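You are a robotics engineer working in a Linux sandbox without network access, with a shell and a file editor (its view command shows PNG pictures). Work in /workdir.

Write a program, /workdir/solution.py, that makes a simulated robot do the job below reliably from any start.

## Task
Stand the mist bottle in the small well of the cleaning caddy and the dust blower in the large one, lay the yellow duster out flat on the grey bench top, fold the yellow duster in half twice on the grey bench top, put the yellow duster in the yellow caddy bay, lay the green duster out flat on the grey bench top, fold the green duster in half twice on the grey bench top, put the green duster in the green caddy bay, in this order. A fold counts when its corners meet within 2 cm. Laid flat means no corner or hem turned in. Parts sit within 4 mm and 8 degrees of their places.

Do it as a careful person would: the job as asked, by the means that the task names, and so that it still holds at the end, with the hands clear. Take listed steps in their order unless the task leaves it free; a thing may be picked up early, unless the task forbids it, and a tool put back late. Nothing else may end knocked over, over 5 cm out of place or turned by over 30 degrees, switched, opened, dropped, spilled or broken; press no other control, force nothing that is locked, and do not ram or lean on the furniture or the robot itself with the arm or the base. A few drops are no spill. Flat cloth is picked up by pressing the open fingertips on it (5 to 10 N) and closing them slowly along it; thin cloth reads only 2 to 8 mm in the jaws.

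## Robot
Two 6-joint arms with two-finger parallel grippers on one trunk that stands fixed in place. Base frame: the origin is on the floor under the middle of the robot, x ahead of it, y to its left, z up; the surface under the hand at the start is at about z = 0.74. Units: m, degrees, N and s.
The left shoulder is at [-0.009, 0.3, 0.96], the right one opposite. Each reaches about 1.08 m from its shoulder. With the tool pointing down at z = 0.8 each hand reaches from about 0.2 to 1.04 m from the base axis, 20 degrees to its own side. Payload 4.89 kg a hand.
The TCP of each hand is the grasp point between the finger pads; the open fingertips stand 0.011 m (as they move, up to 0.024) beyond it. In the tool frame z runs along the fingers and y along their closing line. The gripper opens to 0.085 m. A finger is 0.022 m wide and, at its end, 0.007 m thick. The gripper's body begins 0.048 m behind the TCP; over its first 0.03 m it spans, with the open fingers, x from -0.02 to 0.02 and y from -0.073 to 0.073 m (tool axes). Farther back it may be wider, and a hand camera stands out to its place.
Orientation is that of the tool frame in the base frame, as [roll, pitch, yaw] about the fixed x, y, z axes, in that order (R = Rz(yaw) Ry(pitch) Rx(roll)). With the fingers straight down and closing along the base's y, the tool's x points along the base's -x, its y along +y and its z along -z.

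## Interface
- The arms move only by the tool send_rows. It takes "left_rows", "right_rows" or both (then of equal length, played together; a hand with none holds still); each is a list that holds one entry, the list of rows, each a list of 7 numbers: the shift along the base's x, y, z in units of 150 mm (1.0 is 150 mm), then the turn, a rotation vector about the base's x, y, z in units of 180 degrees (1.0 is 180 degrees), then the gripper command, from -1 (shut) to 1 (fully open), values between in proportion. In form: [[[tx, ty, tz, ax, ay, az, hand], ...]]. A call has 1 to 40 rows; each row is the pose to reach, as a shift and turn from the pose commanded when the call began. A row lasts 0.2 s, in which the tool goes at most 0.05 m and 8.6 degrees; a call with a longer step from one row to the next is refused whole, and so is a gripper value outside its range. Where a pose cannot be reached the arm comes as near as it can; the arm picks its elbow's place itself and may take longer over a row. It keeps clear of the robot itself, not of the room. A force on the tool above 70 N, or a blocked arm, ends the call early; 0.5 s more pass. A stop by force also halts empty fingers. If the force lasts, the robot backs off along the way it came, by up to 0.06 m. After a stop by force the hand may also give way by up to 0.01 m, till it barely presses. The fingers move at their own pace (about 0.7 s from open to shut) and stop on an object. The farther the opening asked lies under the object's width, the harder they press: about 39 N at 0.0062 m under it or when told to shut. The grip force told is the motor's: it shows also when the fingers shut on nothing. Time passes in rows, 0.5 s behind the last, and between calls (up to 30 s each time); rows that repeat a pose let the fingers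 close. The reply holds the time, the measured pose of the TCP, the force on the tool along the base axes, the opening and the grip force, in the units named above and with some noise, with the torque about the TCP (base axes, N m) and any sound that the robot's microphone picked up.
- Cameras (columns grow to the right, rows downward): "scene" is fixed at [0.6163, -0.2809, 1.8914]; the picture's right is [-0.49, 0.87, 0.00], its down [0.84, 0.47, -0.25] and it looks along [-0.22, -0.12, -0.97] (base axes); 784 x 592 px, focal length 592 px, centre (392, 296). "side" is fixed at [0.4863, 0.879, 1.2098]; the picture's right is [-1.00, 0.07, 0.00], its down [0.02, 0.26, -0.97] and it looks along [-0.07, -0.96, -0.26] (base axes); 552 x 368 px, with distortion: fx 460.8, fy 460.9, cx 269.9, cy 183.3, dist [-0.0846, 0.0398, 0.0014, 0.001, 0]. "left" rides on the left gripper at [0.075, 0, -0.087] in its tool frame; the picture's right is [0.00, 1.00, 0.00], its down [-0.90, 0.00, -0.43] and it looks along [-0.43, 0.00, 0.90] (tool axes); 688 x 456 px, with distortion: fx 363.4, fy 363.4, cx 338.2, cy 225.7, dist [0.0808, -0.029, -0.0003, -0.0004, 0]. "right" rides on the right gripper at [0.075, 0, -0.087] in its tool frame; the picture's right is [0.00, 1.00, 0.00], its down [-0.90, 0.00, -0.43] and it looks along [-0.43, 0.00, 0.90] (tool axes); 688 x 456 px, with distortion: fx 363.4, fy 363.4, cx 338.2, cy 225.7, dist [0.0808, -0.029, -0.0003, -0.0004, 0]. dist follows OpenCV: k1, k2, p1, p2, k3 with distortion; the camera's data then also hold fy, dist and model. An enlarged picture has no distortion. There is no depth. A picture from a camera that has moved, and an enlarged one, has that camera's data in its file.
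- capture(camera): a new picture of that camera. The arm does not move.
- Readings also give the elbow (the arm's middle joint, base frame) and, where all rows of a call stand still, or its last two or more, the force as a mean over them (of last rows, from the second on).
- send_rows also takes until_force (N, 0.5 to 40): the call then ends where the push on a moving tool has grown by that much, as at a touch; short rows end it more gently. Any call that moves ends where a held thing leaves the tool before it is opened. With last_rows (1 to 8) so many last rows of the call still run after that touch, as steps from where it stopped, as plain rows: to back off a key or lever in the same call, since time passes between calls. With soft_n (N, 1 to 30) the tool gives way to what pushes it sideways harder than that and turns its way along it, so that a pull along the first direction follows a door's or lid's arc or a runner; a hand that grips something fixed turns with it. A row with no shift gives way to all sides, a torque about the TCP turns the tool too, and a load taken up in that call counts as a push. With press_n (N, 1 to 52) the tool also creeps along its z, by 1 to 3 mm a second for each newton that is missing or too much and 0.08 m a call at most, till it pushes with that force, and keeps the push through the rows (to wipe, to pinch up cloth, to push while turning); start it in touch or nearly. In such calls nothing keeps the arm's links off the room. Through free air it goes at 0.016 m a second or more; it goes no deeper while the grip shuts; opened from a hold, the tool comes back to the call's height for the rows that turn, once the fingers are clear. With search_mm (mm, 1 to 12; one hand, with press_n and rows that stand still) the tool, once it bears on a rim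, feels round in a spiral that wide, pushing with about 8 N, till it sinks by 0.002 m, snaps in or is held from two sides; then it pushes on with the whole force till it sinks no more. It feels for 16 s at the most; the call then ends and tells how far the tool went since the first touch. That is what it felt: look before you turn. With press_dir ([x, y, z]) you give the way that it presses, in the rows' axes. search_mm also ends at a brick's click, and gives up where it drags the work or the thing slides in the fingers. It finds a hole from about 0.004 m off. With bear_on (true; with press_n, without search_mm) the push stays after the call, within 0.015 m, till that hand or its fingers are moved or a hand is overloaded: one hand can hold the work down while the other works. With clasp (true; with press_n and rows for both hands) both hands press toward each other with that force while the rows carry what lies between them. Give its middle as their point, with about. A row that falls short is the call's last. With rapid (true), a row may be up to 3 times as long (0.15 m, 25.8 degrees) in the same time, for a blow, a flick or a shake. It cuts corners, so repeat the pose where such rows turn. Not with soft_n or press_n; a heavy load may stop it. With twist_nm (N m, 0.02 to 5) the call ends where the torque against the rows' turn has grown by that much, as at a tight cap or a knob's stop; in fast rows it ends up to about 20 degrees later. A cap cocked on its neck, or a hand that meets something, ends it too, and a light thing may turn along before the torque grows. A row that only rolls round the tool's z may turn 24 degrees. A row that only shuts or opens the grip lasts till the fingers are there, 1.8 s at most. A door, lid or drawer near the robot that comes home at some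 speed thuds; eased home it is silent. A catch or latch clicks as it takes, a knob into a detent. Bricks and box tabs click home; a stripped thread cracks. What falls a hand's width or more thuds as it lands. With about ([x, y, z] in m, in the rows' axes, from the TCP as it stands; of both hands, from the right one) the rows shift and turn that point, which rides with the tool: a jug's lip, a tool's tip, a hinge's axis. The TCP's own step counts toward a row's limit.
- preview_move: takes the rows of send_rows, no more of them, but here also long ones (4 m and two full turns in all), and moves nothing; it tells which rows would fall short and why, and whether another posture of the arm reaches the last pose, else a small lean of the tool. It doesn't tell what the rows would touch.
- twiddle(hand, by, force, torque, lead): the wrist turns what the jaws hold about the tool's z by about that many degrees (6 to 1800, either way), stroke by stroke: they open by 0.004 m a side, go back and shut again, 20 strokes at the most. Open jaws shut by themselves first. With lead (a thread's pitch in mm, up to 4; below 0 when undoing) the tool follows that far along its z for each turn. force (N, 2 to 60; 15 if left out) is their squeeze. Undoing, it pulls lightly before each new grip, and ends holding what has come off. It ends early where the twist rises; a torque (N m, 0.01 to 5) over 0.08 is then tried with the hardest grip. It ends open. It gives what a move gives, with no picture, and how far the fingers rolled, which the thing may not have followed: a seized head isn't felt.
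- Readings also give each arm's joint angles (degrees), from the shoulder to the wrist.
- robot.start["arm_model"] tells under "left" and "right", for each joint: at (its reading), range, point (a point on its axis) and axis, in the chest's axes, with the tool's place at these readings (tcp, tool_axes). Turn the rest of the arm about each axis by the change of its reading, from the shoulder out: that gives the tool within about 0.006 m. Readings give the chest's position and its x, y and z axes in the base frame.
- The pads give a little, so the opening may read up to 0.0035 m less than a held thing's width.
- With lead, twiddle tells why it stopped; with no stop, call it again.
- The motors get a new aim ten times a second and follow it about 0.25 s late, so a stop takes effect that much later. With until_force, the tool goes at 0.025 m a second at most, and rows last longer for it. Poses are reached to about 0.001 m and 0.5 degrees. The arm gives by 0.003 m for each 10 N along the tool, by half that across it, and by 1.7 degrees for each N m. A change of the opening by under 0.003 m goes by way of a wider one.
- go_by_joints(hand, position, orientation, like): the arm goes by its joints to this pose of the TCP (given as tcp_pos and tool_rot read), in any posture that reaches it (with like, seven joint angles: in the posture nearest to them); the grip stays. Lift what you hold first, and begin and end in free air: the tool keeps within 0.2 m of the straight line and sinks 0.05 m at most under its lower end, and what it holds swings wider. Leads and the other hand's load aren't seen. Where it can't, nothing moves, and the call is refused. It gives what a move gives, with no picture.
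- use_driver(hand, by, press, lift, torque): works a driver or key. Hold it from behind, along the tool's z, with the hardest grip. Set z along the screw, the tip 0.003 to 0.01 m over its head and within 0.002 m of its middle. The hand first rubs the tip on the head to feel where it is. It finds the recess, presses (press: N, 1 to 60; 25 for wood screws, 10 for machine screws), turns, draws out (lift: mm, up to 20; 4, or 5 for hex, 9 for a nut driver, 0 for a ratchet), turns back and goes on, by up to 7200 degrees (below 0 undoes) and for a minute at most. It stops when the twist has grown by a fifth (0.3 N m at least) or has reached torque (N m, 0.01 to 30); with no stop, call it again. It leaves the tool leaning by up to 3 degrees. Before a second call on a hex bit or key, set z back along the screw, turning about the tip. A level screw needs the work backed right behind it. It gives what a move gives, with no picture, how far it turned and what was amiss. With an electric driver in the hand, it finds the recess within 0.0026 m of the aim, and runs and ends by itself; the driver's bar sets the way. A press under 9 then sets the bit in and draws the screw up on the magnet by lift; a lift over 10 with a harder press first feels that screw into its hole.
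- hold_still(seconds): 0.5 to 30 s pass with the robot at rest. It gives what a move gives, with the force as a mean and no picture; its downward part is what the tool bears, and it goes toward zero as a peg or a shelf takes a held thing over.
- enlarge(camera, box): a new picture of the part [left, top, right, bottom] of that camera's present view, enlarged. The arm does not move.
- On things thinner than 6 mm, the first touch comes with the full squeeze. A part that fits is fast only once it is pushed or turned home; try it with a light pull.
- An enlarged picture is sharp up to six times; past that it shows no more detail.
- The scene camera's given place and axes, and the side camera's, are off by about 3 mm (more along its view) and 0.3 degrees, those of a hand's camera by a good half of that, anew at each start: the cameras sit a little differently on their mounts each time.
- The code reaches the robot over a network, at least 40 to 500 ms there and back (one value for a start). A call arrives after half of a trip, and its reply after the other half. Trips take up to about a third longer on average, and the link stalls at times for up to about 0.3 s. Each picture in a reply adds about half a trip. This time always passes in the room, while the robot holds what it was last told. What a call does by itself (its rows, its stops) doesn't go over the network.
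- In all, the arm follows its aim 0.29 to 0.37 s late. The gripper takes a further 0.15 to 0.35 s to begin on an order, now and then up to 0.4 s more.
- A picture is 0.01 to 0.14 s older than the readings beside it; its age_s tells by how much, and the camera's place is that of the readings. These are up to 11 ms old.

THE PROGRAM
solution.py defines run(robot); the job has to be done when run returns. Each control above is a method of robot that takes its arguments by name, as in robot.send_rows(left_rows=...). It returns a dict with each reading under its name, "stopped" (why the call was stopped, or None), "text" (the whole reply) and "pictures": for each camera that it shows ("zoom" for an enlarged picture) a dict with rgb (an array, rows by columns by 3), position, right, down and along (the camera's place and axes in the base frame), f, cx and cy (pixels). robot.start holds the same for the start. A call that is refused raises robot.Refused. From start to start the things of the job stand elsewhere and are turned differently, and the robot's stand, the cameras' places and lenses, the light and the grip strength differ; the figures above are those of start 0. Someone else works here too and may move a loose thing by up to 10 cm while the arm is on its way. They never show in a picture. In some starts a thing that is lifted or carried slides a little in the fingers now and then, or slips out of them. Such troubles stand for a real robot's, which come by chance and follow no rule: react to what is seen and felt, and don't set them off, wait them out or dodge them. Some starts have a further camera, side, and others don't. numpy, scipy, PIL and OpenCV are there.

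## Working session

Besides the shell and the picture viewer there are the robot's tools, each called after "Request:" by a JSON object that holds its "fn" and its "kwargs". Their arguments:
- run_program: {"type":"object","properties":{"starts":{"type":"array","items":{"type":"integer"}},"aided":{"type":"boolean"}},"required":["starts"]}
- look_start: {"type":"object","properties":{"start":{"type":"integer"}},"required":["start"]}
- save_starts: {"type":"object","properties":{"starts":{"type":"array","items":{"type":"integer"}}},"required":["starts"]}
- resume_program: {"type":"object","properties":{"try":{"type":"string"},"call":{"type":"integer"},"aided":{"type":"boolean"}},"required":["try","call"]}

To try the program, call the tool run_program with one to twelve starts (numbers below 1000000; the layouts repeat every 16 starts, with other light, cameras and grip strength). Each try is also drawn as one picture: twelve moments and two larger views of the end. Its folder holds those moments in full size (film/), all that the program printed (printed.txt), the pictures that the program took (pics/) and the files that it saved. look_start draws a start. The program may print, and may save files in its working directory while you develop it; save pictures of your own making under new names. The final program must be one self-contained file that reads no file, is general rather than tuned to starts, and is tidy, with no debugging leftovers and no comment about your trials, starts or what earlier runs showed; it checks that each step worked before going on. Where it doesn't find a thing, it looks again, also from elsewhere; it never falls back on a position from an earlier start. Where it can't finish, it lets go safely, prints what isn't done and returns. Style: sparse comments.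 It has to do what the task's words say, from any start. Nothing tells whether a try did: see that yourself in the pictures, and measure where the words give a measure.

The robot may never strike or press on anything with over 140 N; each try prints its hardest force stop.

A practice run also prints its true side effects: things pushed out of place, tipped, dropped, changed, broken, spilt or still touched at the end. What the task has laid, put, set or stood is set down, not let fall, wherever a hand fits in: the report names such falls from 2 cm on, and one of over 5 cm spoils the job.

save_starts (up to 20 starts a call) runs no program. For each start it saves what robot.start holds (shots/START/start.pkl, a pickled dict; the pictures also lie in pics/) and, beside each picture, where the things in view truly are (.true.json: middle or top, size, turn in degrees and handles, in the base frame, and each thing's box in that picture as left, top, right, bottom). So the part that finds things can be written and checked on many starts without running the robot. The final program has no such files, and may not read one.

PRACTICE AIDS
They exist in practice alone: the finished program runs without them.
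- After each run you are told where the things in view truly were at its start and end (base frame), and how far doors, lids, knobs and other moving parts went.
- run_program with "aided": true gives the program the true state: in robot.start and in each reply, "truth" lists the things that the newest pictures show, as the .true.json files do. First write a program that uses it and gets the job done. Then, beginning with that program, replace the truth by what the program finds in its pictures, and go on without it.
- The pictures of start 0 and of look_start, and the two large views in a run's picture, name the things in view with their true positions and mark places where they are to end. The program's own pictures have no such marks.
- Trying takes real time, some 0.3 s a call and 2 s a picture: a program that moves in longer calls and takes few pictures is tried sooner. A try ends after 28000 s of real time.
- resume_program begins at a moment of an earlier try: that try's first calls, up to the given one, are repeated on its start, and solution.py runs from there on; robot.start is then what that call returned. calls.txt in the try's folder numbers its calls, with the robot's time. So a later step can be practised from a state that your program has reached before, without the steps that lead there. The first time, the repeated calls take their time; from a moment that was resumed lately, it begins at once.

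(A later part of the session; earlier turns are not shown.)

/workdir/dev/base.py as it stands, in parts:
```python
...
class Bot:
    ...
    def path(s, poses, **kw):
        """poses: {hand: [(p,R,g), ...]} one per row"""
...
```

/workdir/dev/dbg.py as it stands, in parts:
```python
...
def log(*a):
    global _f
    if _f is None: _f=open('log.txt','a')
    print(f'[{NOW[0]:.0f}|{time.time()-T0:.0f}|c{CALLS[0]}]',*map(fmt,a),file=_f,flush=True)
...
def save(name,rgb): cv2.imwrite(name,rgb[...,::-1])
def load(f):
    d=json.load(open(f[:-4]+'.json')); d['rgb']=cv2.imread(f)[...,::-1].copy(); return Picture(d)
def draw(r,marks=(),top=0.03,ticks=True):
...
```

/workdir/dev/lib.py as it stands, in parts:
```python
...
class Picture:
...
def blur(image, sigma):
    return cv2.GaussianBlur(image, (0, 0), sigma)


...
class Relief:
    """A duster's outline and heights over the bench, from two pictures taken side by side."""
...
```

View /tmp/m.png

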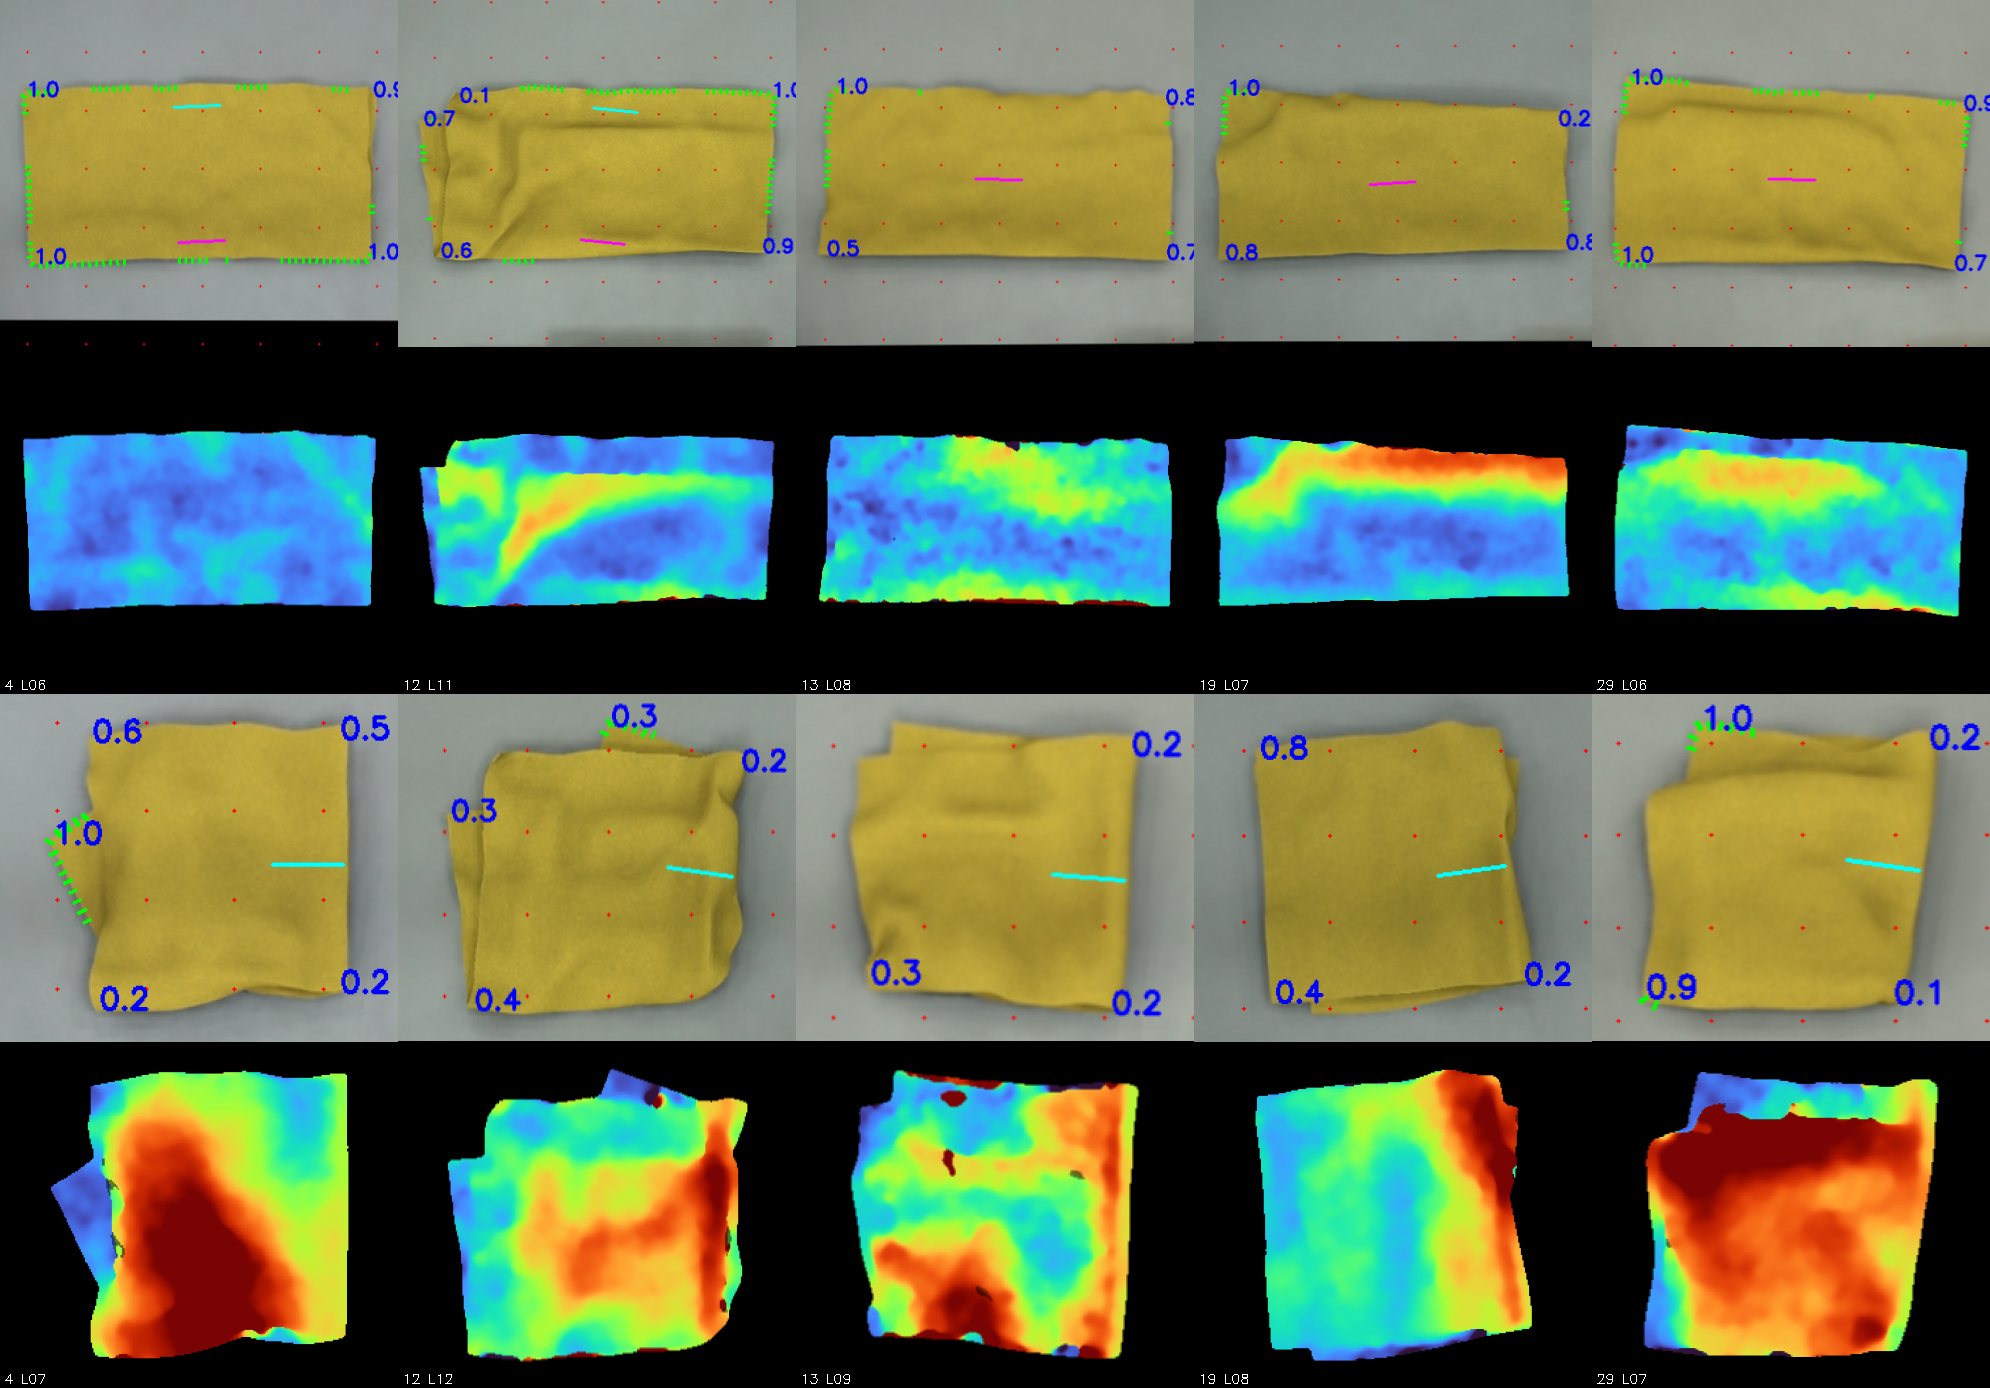

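View /tmp/m2.png

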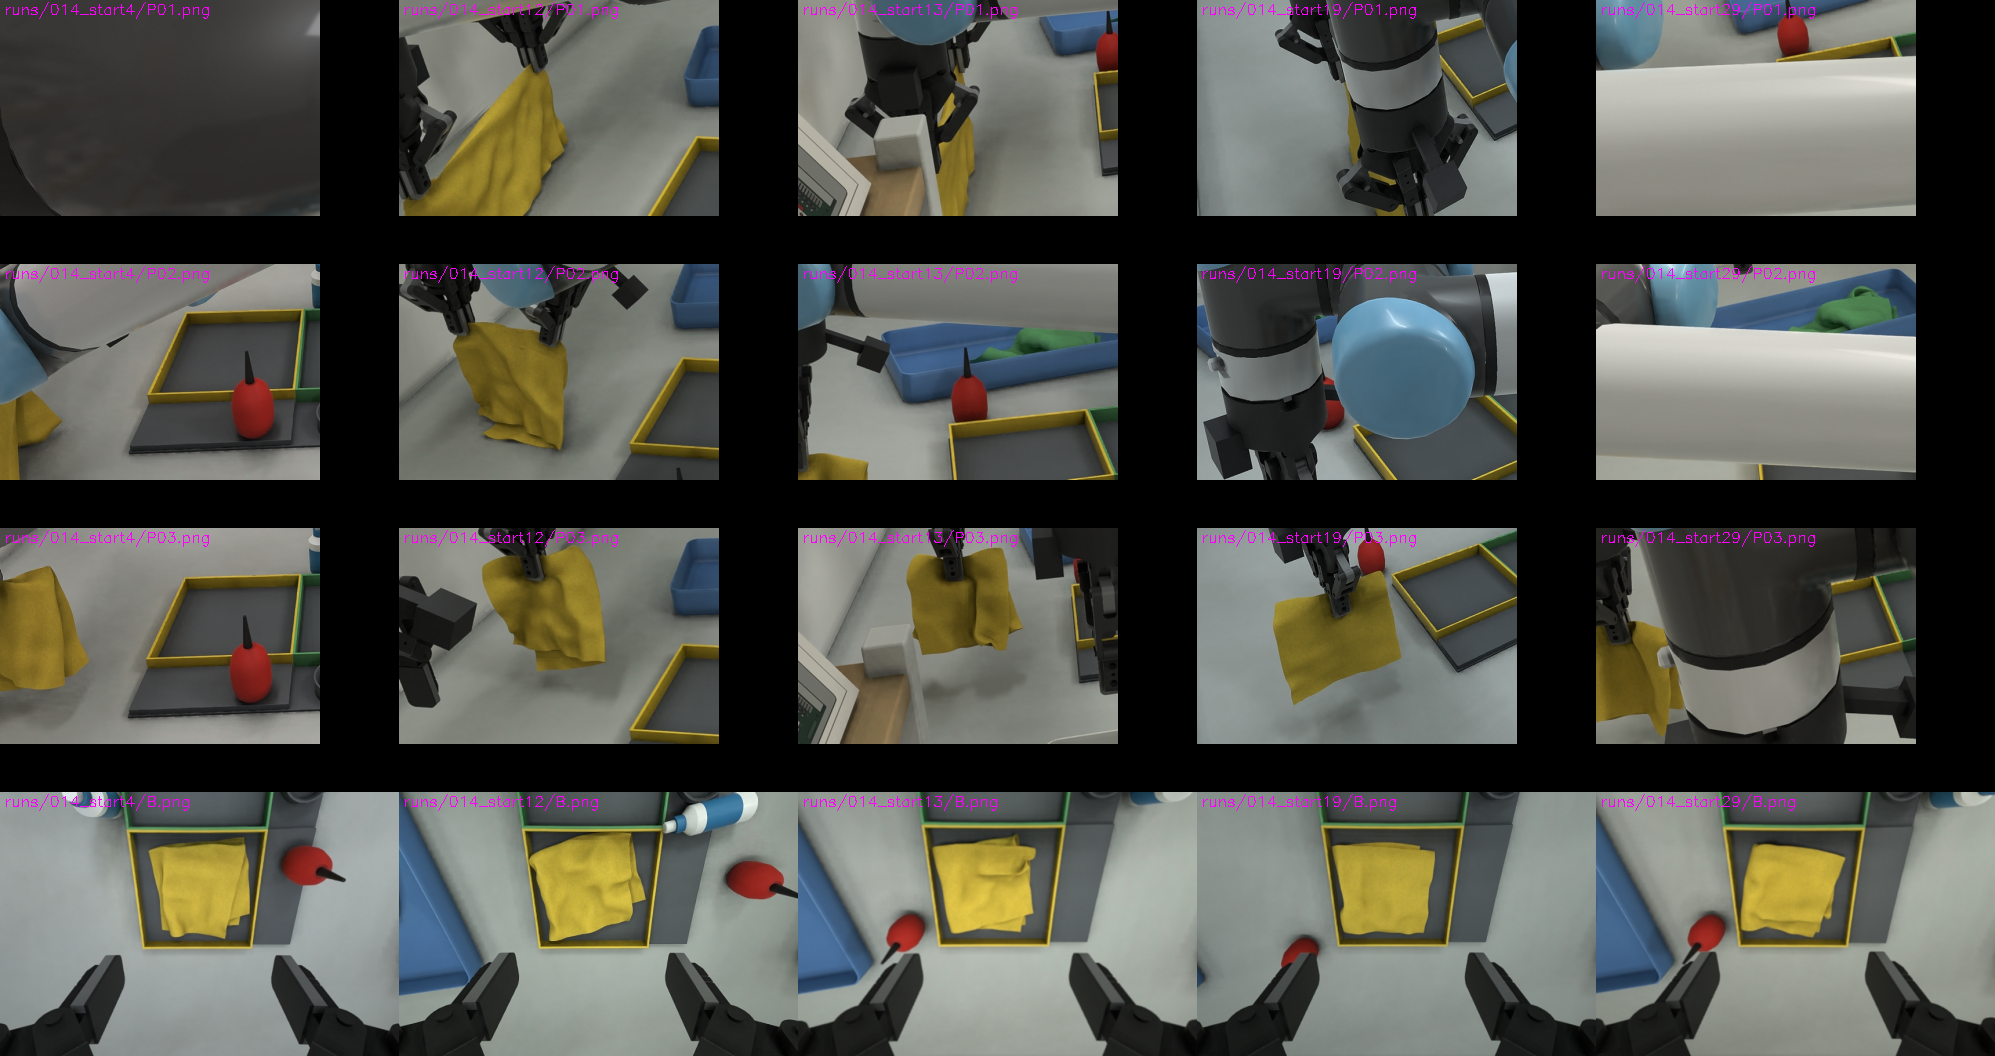

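```bash
cd /workdir; for s in 4 12 13 19 29; do echo == $s; tail -n 19 runs/014_start$s/log.txt | grep -v note | sed -E 's/^\[([0-9]+)\|[0-9]+\|(c[0-9]+)\]/\1 \2/' | cut -c1-150; done; grep -h "taut" runs/014_start*/log.txt | awk '{print $3, $5, $10, $11}' | tr '\n' ';'
```

```text
== 4
134 c49 drawn 0 0.03005 left [0.9872, 0.1294, 0.7673] [-179.8, 16.2, -178.7] F[-3.6, -0.4, 5.0] w=0.0 ff=28.1 right [0.7247, 0.1236, 0.767] [-179.8, 1
141 c53 look L05 right area 0.9724 sides [0.283,0.288,0.283,0.281] top 0.01071 corners (1 1 1 0.9161)
148 c55 pressed left [0.8671, 0.1302, 0.7639] [179.8, -0.1, 90.6] F[-0.74, 0.17, 5.04] w=0.0404 ff=1.3
148 c55 pressed right [0.8696, -0.1288, 0.7638] [179.9, 0.0, 90.6] F[-0.53, -0.18, 3.47] w=0.0402 ff=0.6
153 c56 pinched left [0.8669, 0.1299, 0.7653] [179.6, -0.3, 90.6] F[-0.76, -0.18, 9.4] w=0.0025 ff=34.4
153 c56 pinched right [0.8697, -0.1282, 0.7656] [179.8, -0.3, 90.6] F[-0.54, -0.2, 9.03] w=0.0021 ff=35.2
160 c59 laid left [0.7663, 0.1291, 0.7698] [140.5, 0.0, 90.6] F[0.5, 0.5, -0.1] w=0.0025 ff=33.9
160 c59 laid right [0.7702, -0.1292, 0.7695] [140.3, 0.1, 90.9] F[0.0, -0.2, 0.1] w=0.0021 ff=34.9
171 c65 look L06 right area 0.5004 sides [0.143,0.286,0.14,0.296] top 0.01026 corners (1 1 0.9691 0.9208)
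177 c67 pressed left [0.7815, -0.0017, 0.766] [179.8, 32.2, -178.2] F[-0.21, -0.36, 1.76] w=0.04 ff=0.5
177 c67 pressed right [0.9007, 0.0037, 0.7655] [-179.8, 8.0, -178.2] F[-0.4, 0.19, 2.43] w=0.0402 ff=0.8
190 c69 pinched left [0.783, -0.0023, 0.768] [180.0, 32.6, -177.8] F[-0.04, 0.19, 0.97] w=0.0026 ff=34.3
190 c69 pinched right [0.9013, 0.0041, 0.7672] [-179.8, 8.2, -178.2] F[0.9, -0.45, 8.41] w=0.0026 ff=34.4
197 c72 laid left [0.7534, -0.1127, 0.77] [140.8, 26.0, 162.1] F[2.7, 0.6, -0.1] w=0.0026 ff=35.1
197 c72 laid right [0.8778, -0.112, 0.7708] [144.6, 6.3, 177.6] F[-3.4, -0.4, 0.5] w=0.0026 ff=34.2
207 c78 look L07 right area 0.2603 sides [0.151,0.136,0.143,0.14] top 0.0371 corners (0.9787 0.6393 0.5422 0.2 0.2)
214 c80 pressed right [0.8206, -0.0912, 0.7617] [179.9, 0.2, 179.9] F[-0.12, 0.18, 0.48] w=0.0648 ff=1.0
221 c82 pinched right [0.8221, -0.0593, 0.769] [-179.8, 0.4, 179.7] F[0.02, -0.15, 1.21] w=0.0031 ff=34.7
233 c88 laid right [0.5849, -0.2513, 0.7801] [144.9, 0.0, -179.8] F[1.1, 1.2, 0.3] w=0.0031 ff=34.2
== 12
368 c143 look L12 right area 0.2936 sides [0.142,0.144,0.139,0.15] top 0.03027 corners (0.4478 0.3411 0.3362 0.1715 0.082)
374 c145 pressed right [0.7747, -0.1024, 0.7614] [179.9, -0.2, 171.7] F[0.09, 0.16, 1.1] w=0.0653 ff=0.5
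379 c147 pinched right [0.7806, -0.0711, 0.7684] [-180.0, 0.0, 171.8] F[-0.05, -0.37, 1.32] w=0.0037 ff=40.2
390 c153 laid right [0.5348, -0.086, 0.7838] [-180.0, -0.1, -179.7] F[-0.1, -0.1, 0.5] w=0.0037 ff=40.3
== 13
140 c56 unpinched left [0.9806, 0.0808, 0.7665] [179.7, 19.7, 128.6] F[-0.7, -0.8, 6.3] w=0.0352 ff=0.1
147 c60 look L06 right area 0.9664 sides [0.282,0.276,0.278,0.279] top 0.01135 corners (0.8306 0.7898 0.5656 0.5536 0)
154 c63 drawn 1 0.02188 left [0.7493, 0.101, 0.7671] [-180.0, -15.7, 178.4] F[-0.5, -0.2, 3.1] w=0.0001 ff=36.0 right [0.7327, -0.1634, 0.766] [179.9,
161 c66 drawn 3 0.01894 left [0.9781, 0.0898, 0.7674] [179.8, 23.9, 177.2] F[0.1, -0.2, 4.0] w=0.0001 ff=35.4 right [0.9705, -0.1772, 0.769] [-179.9, 
167 c70 look L07 right area 0.9641 sides [0.284,0.281,0.277,0.283] top 0.0116 corners (0.9353 0.8768 0.845 0.6418 0.5651)
174 c72 pressed left [0.8636, 0.0946, 0.764] [-179.9, 0.1, -90.8] F[0.02, 0.32, 0.78] w=0.041 ff=0.1
174 c72 pressed right [0.8603, -0.1626, 0.764] [180.0, -0.3, -90.8] F[-0.36, -0.08, 2.65] w=0.0399 ff=0.7
185 c74 pinched left [0.864, 0.0946, 0.7654] [-179.6, 0.1, -90.8] F[-0.79, 0.34, 10.14] w=0.0025 ff=39.6
185 c74 pinched right [0.8617, -0.1624, 0.7657] [-179.8, -0.5, -90.8] F[-0.16, 0.16, 1.53] w=0.0024 ff=43.9
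192 c77 laid left [0.7695, 0.0839, 0.769] [-139.9, -0.1, -91.0] F[-0.8, 0.2, -0.8] w=0.0025 ff=40.4
192 c77 laid right [0.7656, -0.1759, 0.7713] [-139.8, 0.3, -90.9] F[-0.1, 0.8, 0.5] w=0.002 ff=43.9
202 c83 look L08 right area 0.4874 sides [0.141,0.292,0.137,0.282] top 0.0179 corners (0.9739 0.8229 0.7283 0.5241 0)
209 c85 pressed left [0.8395, -0.0468, 0.7642] [-180.0, 0.2, 179.6] F[-0.15, 0.2, 3.4] w=0.0401 ff=0.6
213 c86 pinched left [0.8397, -0.0475, 0.7659] [-179.6, 0.4, 179.5] F[0.24, -0.47, 9.17] w=0.0021 ff=43.4
220 c89 laid left [0.8207, -0.144, 0.7767] [-173.7, 8.3, 179.9] F[0.8, 0.2, 4.1] w=0.0021 ff=43.3
230 c95 look L09 right area 0.244 sides [0.126,0.132,0.144,0.149] top 0.04912 corners (0.2614 0.1965 0.1795 0 0)
236 c97 pressed right [0.8284, -0.142, 0.7614] [179.7, -0.4, 175.9] F[0.2, -0.14, 0.23] w=0.0653 ff=0.1
242 c99 pinched right [0.8313, -0.1101, 0.7681] [179.6, -0.2, 176.1] F[0.17, -0.46, 1.78] w=0.0038 ff=43.3
253 c105 laid right [0.5831, -0.2873, 0.784] [-179.7, 0.2, -179.8] F[0.9, -0.4, -0.3] w=0.0038 ff=43.5
== 19
153 c53 drawn 3 0.02082 left [0.9376, 0.116, 0.7668] [179.9, 7.6, -177.1] F[-0.3, -2.0, 2.8] w=0.0 ff=22.7 right [0.952, -0.1536, 0.7665] [-179.9, 7.9
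159 c57 look L05 right area 0.9341 sides [0.269,0.283,0.274,0.283] top 0.0124 corners (1 0.993 0.6762 0.6662)
168 c60 drawn 0 0.02934 left [0.9727, 0.0965, 0.7674] [179.9, 16.0, -176.3] F[-2.1, -0.8, 3.6] w=0.0001 ff=25.0 right [0.7063, 0.0824, 0.7672] [179.9,
176 c63 drawn 2 0.02397 left [0.7093, -0.1647, 0.7664] [179.8, 8.3, -176.7] F[2.4, -0.4, 3.3] w=0.0001 ff=24.7 right [0.9727, -0.1493, 0.7663] [-179.9
183 c67 look L06 right area 0.9796 sides [0.285,0.281,0.282,0.286] top 0.01018 corners (1 1 0.7752 0.7051)
190 c69 pressed left [0.841, 0.0967, 0.7638] [179.7, -0.4, 91.7] F[-0.55, 0.25, 4.66] w=0.0407 ff=1.0
190 c69 pressed right [0.8486, -0.1593, 0.7637] [-180.0, 0.3, 91.7] F[-1.0, -0.43, 6.08] w=0.041 ff=1.7
202 c71 pinched left [0.8423, 0.0958, 0.7656] [179.7, -0.4, 91.6] F[0.08, -0.18, 1.94] w=0.0025 ff=31.0
202 c71 pinched right [0.8492, -0.1592, 0.7656] [179.8, 0.3, 91.6] F[0.1, -0.78, 8.42] w=0.0023 ff=31.0
209 c74 laid left [0.7651, 0.0825, 0.7708] [139.9, 0.1, 91.1] F[-0.5, 0.8, -0.3] w=0.0025 ff=30.9
209 c74 laid right [0.7726, -0.177, 0.7713] [139.6, -0.1, 91.8] F[-0.6, 0.1, -0.7] w=0.0023 ff=30.6
219 c80 look L07 right area 0.4303 sides [0.142,0.291,0.109,0.284] top 0.02503 corners (1 0.8357 0.7661 0.1966 0)
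226 c82 pressed left [0.8318, -0.0465, 0.7642] [-180.0, -0.3, -176.0] F[-0.45, 0.23, 4.17] w=0.0407 ff=0.9
236 c84 pinched left [0.8317, -0.0464, 0.7663] [179.9, 0.3, -175.9] F[0.08, 0.03, 2.11] w=0.0035 ff=31.2
243 c87 laid left [0.8215, -0.1432, 0.776] [-173.3, 7.4, -175.9] F[0.2, 0.4, 1.2] w=0.0035 ff=31.2
253 c93 look L08 right area 0.2534 sides [0.143,0.146,0.138,0.136] top 0.03213 corners (0.7676 0.3654 0.2 0.02026 0)
259 c95 pressed right [0.8292, -0.1344, 0.7613] [180.0, -0.1, -172.0] F[0.1, 0.14, 0.25] w=0.065 ff=0.1
262 c96 pinched right [0.8266, -0.1031, 0.7677] [179.9, 0.3, -172.4] F[-0.5, -2.4, 10.3] w=0.0084 ff=30.5
274 c102 laid right [0.584, -0.286, 0.7843] [180.0, 0.2, 179.6] F[-0.4, -0.1, 1.6] w=0.0064 ff=23.0
== 29
98 c39 drawn 0 0.04538 left [0.9932, 0.0839, 0.7676] [-179.8, 23.9, -178.9] F[-1.1, -0.7, 3.4] w=0.0001 ff=16.1 right [0.7279, 0.0765, 0.766] [179.9, 
105 c42 drawn 2 0.02459 left [0.7319, -0.1588, 0.7672] [-179.9, 16.4, -179.0] F[4.4, 0.2, 4.7] w=0.0001 ff=15.8 right [0.9946, -0.1574, 0.7666] [-179.
111 c46 look L04 right area 0.9591 sides [0.281,0.283,0.282,0.276] top 0.01387 corners (1 1 0.9532 0.5371)
118 c49 drawn 3 0.02162 left [0.9945, 0.0881, 0.7672] [179.9, 32.0, 176.9] F[1.4, -1.3, 4.6] w=0.0 ff=17.8 right [0.9794, -0.1767, 0.7673] [179.6, 16.
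123 c53 look L05 right area 0.9556 sides [0.277,0.28,0.282,0.282] top 0.01238 corners (1 1 0.992 0.5201 0)
129 c55 pressed left [0.8848, 0.0878, 0.7641] [179.9, -0.1, -92.2] F[-0.16, 0.03, 1.4] w=0.0398 ff=0.2
129 c55 pressed right [0.8786, -0.1697, 0.764] [-179.8, -0.3, -92.1] F[-0.56, -0.39, 4.45] w=0.0406 ff=1.4
140 c57 pinched left [0.8852, 0.0875, 0.766] [179.9, -0.1, -92.2] F[-0.19, 0.11, 1.9] w=0.0022 ff=21.7
140 c57 pinched right [0.8791, -0.1692, 0.7656] [-179.7, -0.3, -92.1] F[0.27, 0.18, 2.65] w=0.0022 ff=21.6
146 c60 laid left [0.7712, 0.0817, 0.7701] [-140.0, 0.2, -92.4] F[0.9, 0.0, -1.1] w=0.0022 ff=21.6
146 c60 laid right [0.7635, -0.1759, 0.7713] [-140.3, 0.2, -92.1] F[-0.3, -0.1, -0.6] w=0.0022 ff=21.7
154 c66 look L06 right area 0.5022 sides [0.153,0.285,0.139,0.284] top 0.01991 corners (1 1 0.9294 0.6983)
159 c68 pressed left [0.8446, -0.0499, 0.7641] [180.0, 0.4, 178.2] F[-0.86, 0.57, 6.17] w=0.0412 ff=0.6
170 c70 pinched left [0.8448, -0.0496, 0.7671] [-179.9, 0.2, 178.2] F[0.04, 0.1, 0.97] w=0.0022 ff=21.8
176 c73 laid left [0.8132, -0.1526, 0.7722] [167.5, 28.7, -176.7] F[-0.3, 1.0, 1.9] w=0.0022 ff=22.0
184 c79 look L07 right area 0.2399 sides [0.149,0.134,0.14,0.124] top 0.04014 corners (1 0.8644 0.2 0.1322 0)
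190 c81 pressed right [0.8344, -0.1419, 0.7635] [179.9, 0.3, 172.2] F[0.12, 0.38, 0.15] w=0.0656 ff=0.0
195 c83 pinched right [0.8398, -0.1089, 0.77] [179.7, 0.5, 172.1] F[-0.21, 0.13, 2.66] w=0.0045 ff=21.7
205 c89 laid right [0.5848, -0.3002, 0.7782] [144.9, -0.3, -179.9] F[0.4, 0.2, -0.5] w=0.0038 ff=22.0
0.1621 2.6 0.0023 0.0015;0.1853 1.85 0.0023 0.0025;0.1841 1.9 0.0034 0.0022;0.2217 1.05 0.0016 0.0024;0.2224 2.45 0.0018 0.0023;0.2308 1.9 0.0019 0.0018;0.2343 2.15 0.0038 0.0023;0.1567 1.25 0.003 0.0022;0.2051 1.65 0.0025 0.0028;0.1964 1.65 0.0024 0.0018;0.1868 1.05 0.0026 0.0027;0.2032 2.05 0.002 0.0028;0.2059 1.35 0.0027 0.0024;0.1238 2.25 0.0032 0.0023;0.1889 2.2 0.0022 0.0014;0.2208 -0.1 0 0.0018;0.1731 1.8 0.0021 0.0022;0.2084 1.85 0.0023 0.0029;0.07489 -0.75 0.0024 0.0039;0.2369 2.75 0.0029 0.0024;0.1371 1.6 0.003 0.0026;0.1659 1.85 0.0031 0.0041;0.1353 1.3 0.0027 0.0024;0.1261 2.35 0.0021 0.0028;0.174 2.9 0.0027 0.0021;0.2217 1.7 0.0036 0.0031;0.1939 2.5 0.0015 0.0026;0.2289 1.65 0.002 0.0014;0.07568 0.9 0.0023 0.0034;0.2239 1.65 0.0018 0.0022;0.221 0.25 0.0021 0.0017;0.2408 -0.1 0.0007 0.002;0.1711 0.4 0.0017 0.0032;0.3424 2.65 0.0026 0.0031;0.2298 2.05 0.0021 0.0028;0.1967 2.6 0.0032 0.0019;0.1367 2.1 0.0048 0.0014;0.1896 2.5 0.0026 0.0004;0.2541 1.85 0.0033 0.0024;0.1625 1.7 0.0018 0.0031;0.1522 1.65 0.002 0.004;0.1845 1.4 0.0023 0.0018;0.2089 1.2 0.0018 0.0017;0.2155 2.75 0.0022 0.0013;0.1767 1.75 0.0021 0.0044;0.1963 1.45 0.009 0.0025;0.3154 1.7 0.0078 0.0084;0.1774 1.95 0.0027 0.0015;0.1487 1.75 0.0036 0.003;0.184 1.9 0.0026 0.0027;0.1837 1.8 0.0035 0.0029;0.1296 1.7 0.003 0.0029;0.1983 2.7 0.0041 0.0045;0.1225 1.2 0.0024 0.0024;0.09651 2.6 0.003 0.0033;0.1066 1.45 0.006 0.0026;0.2311 2.3 0.002 0.0015;0.2081 0.25 0.0016 0.002;
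```

```bash
cd /workdir; python3 - <<'E'
import sys; sys.path.insert(0,'/workdir/dev')
from cloth import *
T=[]
for f in ('3/L02','3/L03','3/L05','20/L04','0/L08'):
    a,b,grid,colour=pickle.load(open(f'runs/014_start{f}.pkl','rb')); r=Relief(Picture(a),Picture(b),grid,colour)
    im=draw(r,ticks=False,top=0.025); W=im.shape[1]//2
    g=np.log(cv2.cvtColor(r.rgb,cv2.COLOR_RGB2GRAY).astype(np.float32)+4)
    e=blur(g,4)-blur(g,1.5); e=np.clip(e/0.05,0,1)*255*r.mask
    T.append(cv2.resize(np.vstack([im[:,:W][:,90:-90],im[:,W:][:,90:-90],np.dstack([e]*3).astype(np.uint8)[:,90:-90]]),None,fx=.72,fy=.72,interpolation=cv2.INTER_AREA))
save('/tmp/m.png',np.hstack(T))
E
grep -E "taut|pinched" runs/014_start3/log.txt | sed -E 's/\[[^]]*\] //g' | cut -c1-90 | paste - - - | cut -c1-220
```

```text
pinched left Fw=0.0083 ff=33.1	pinched right Fw=0.0084 ff=33.1	taut 0.3154 pull 1.7 spin 7.81 away False 0.0078 0.0084
pinched right Fw=0.0015 ff=34.8	pinched left Fw=0.0027 ff=35.1	taut 0.1774 pull 1.95 spin -48.98 away True 0.0027 0.0015
pinched right Fw=0.003 ff=34.6	pinched left Fw=0.0036 ff=35.0	taut 0.1487 pull 1.75 spin 5.811 away True 0.0036 0.003
unpinched right Fw=0.0501 ff=0.1	unpinched left Fw=0.0496 ff=0.1	pinched left Fw=0.0026 ff=34.4
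pinched right Fw=0.0035 ff=34.6	taut 0.184 pull 1.9 spin -97.38 away False 0.0026 0.0027	unpinched left Fw=0.0498 ff=0.1
unpinched right Fw=0.05 ff=0.1	pinched left Fw=0.0035 ff=34.8	pinched right Fw=0.0029 ff=34.3
taut 0.1837 pull 1.8 spin -14.12 away False 0.0035 0.0029	unpinched left Fw=0.0499 ff=0.1	unpinched right Fw=0.0498 ff=0.0
pinched left Fw=0.003 ff=32.6	pinched right Fw=0.0029 ff=34.7	taut 0.1296 pull 1.7 spin -8.624 away False 0.003 0.0029
unpinched left Fw=0.0509 ff=0.1	unpinched right Fw=0.0502 ff=0.1	pinched right Fw=0.0045 ff=35.4
pinched left Fw=0.0065 ff=29.7	taut 0.1983 pull 2.7 spin -30.52 away True 0.0041 0.0045	unpinched right Fw=0.0499 ff=0.4
unpinched left Fw=0.05 ff=0.5	pinched left Fw=0.0024 ff=32.9	pinched right Fw=0.0024 ff=34.8
taut 0.1225 pull 1.2 spin 36.94 away False 0.0024 0.0024	unpinched left Fw=0.0504 ff=0.0	unpinched right Fw=0.0502 ff=0.8
pinched left Fw=0.0033 ff=31.9	pinched right Fw=0.0033 ff=34.9	taut 0.09651 pull 2.6 spin -87.04 away False 0.003 0.0033
unpinched left Fw=0.0502 ff=0.4	unpinched right Fw=0.0503 ff=0.1	
```

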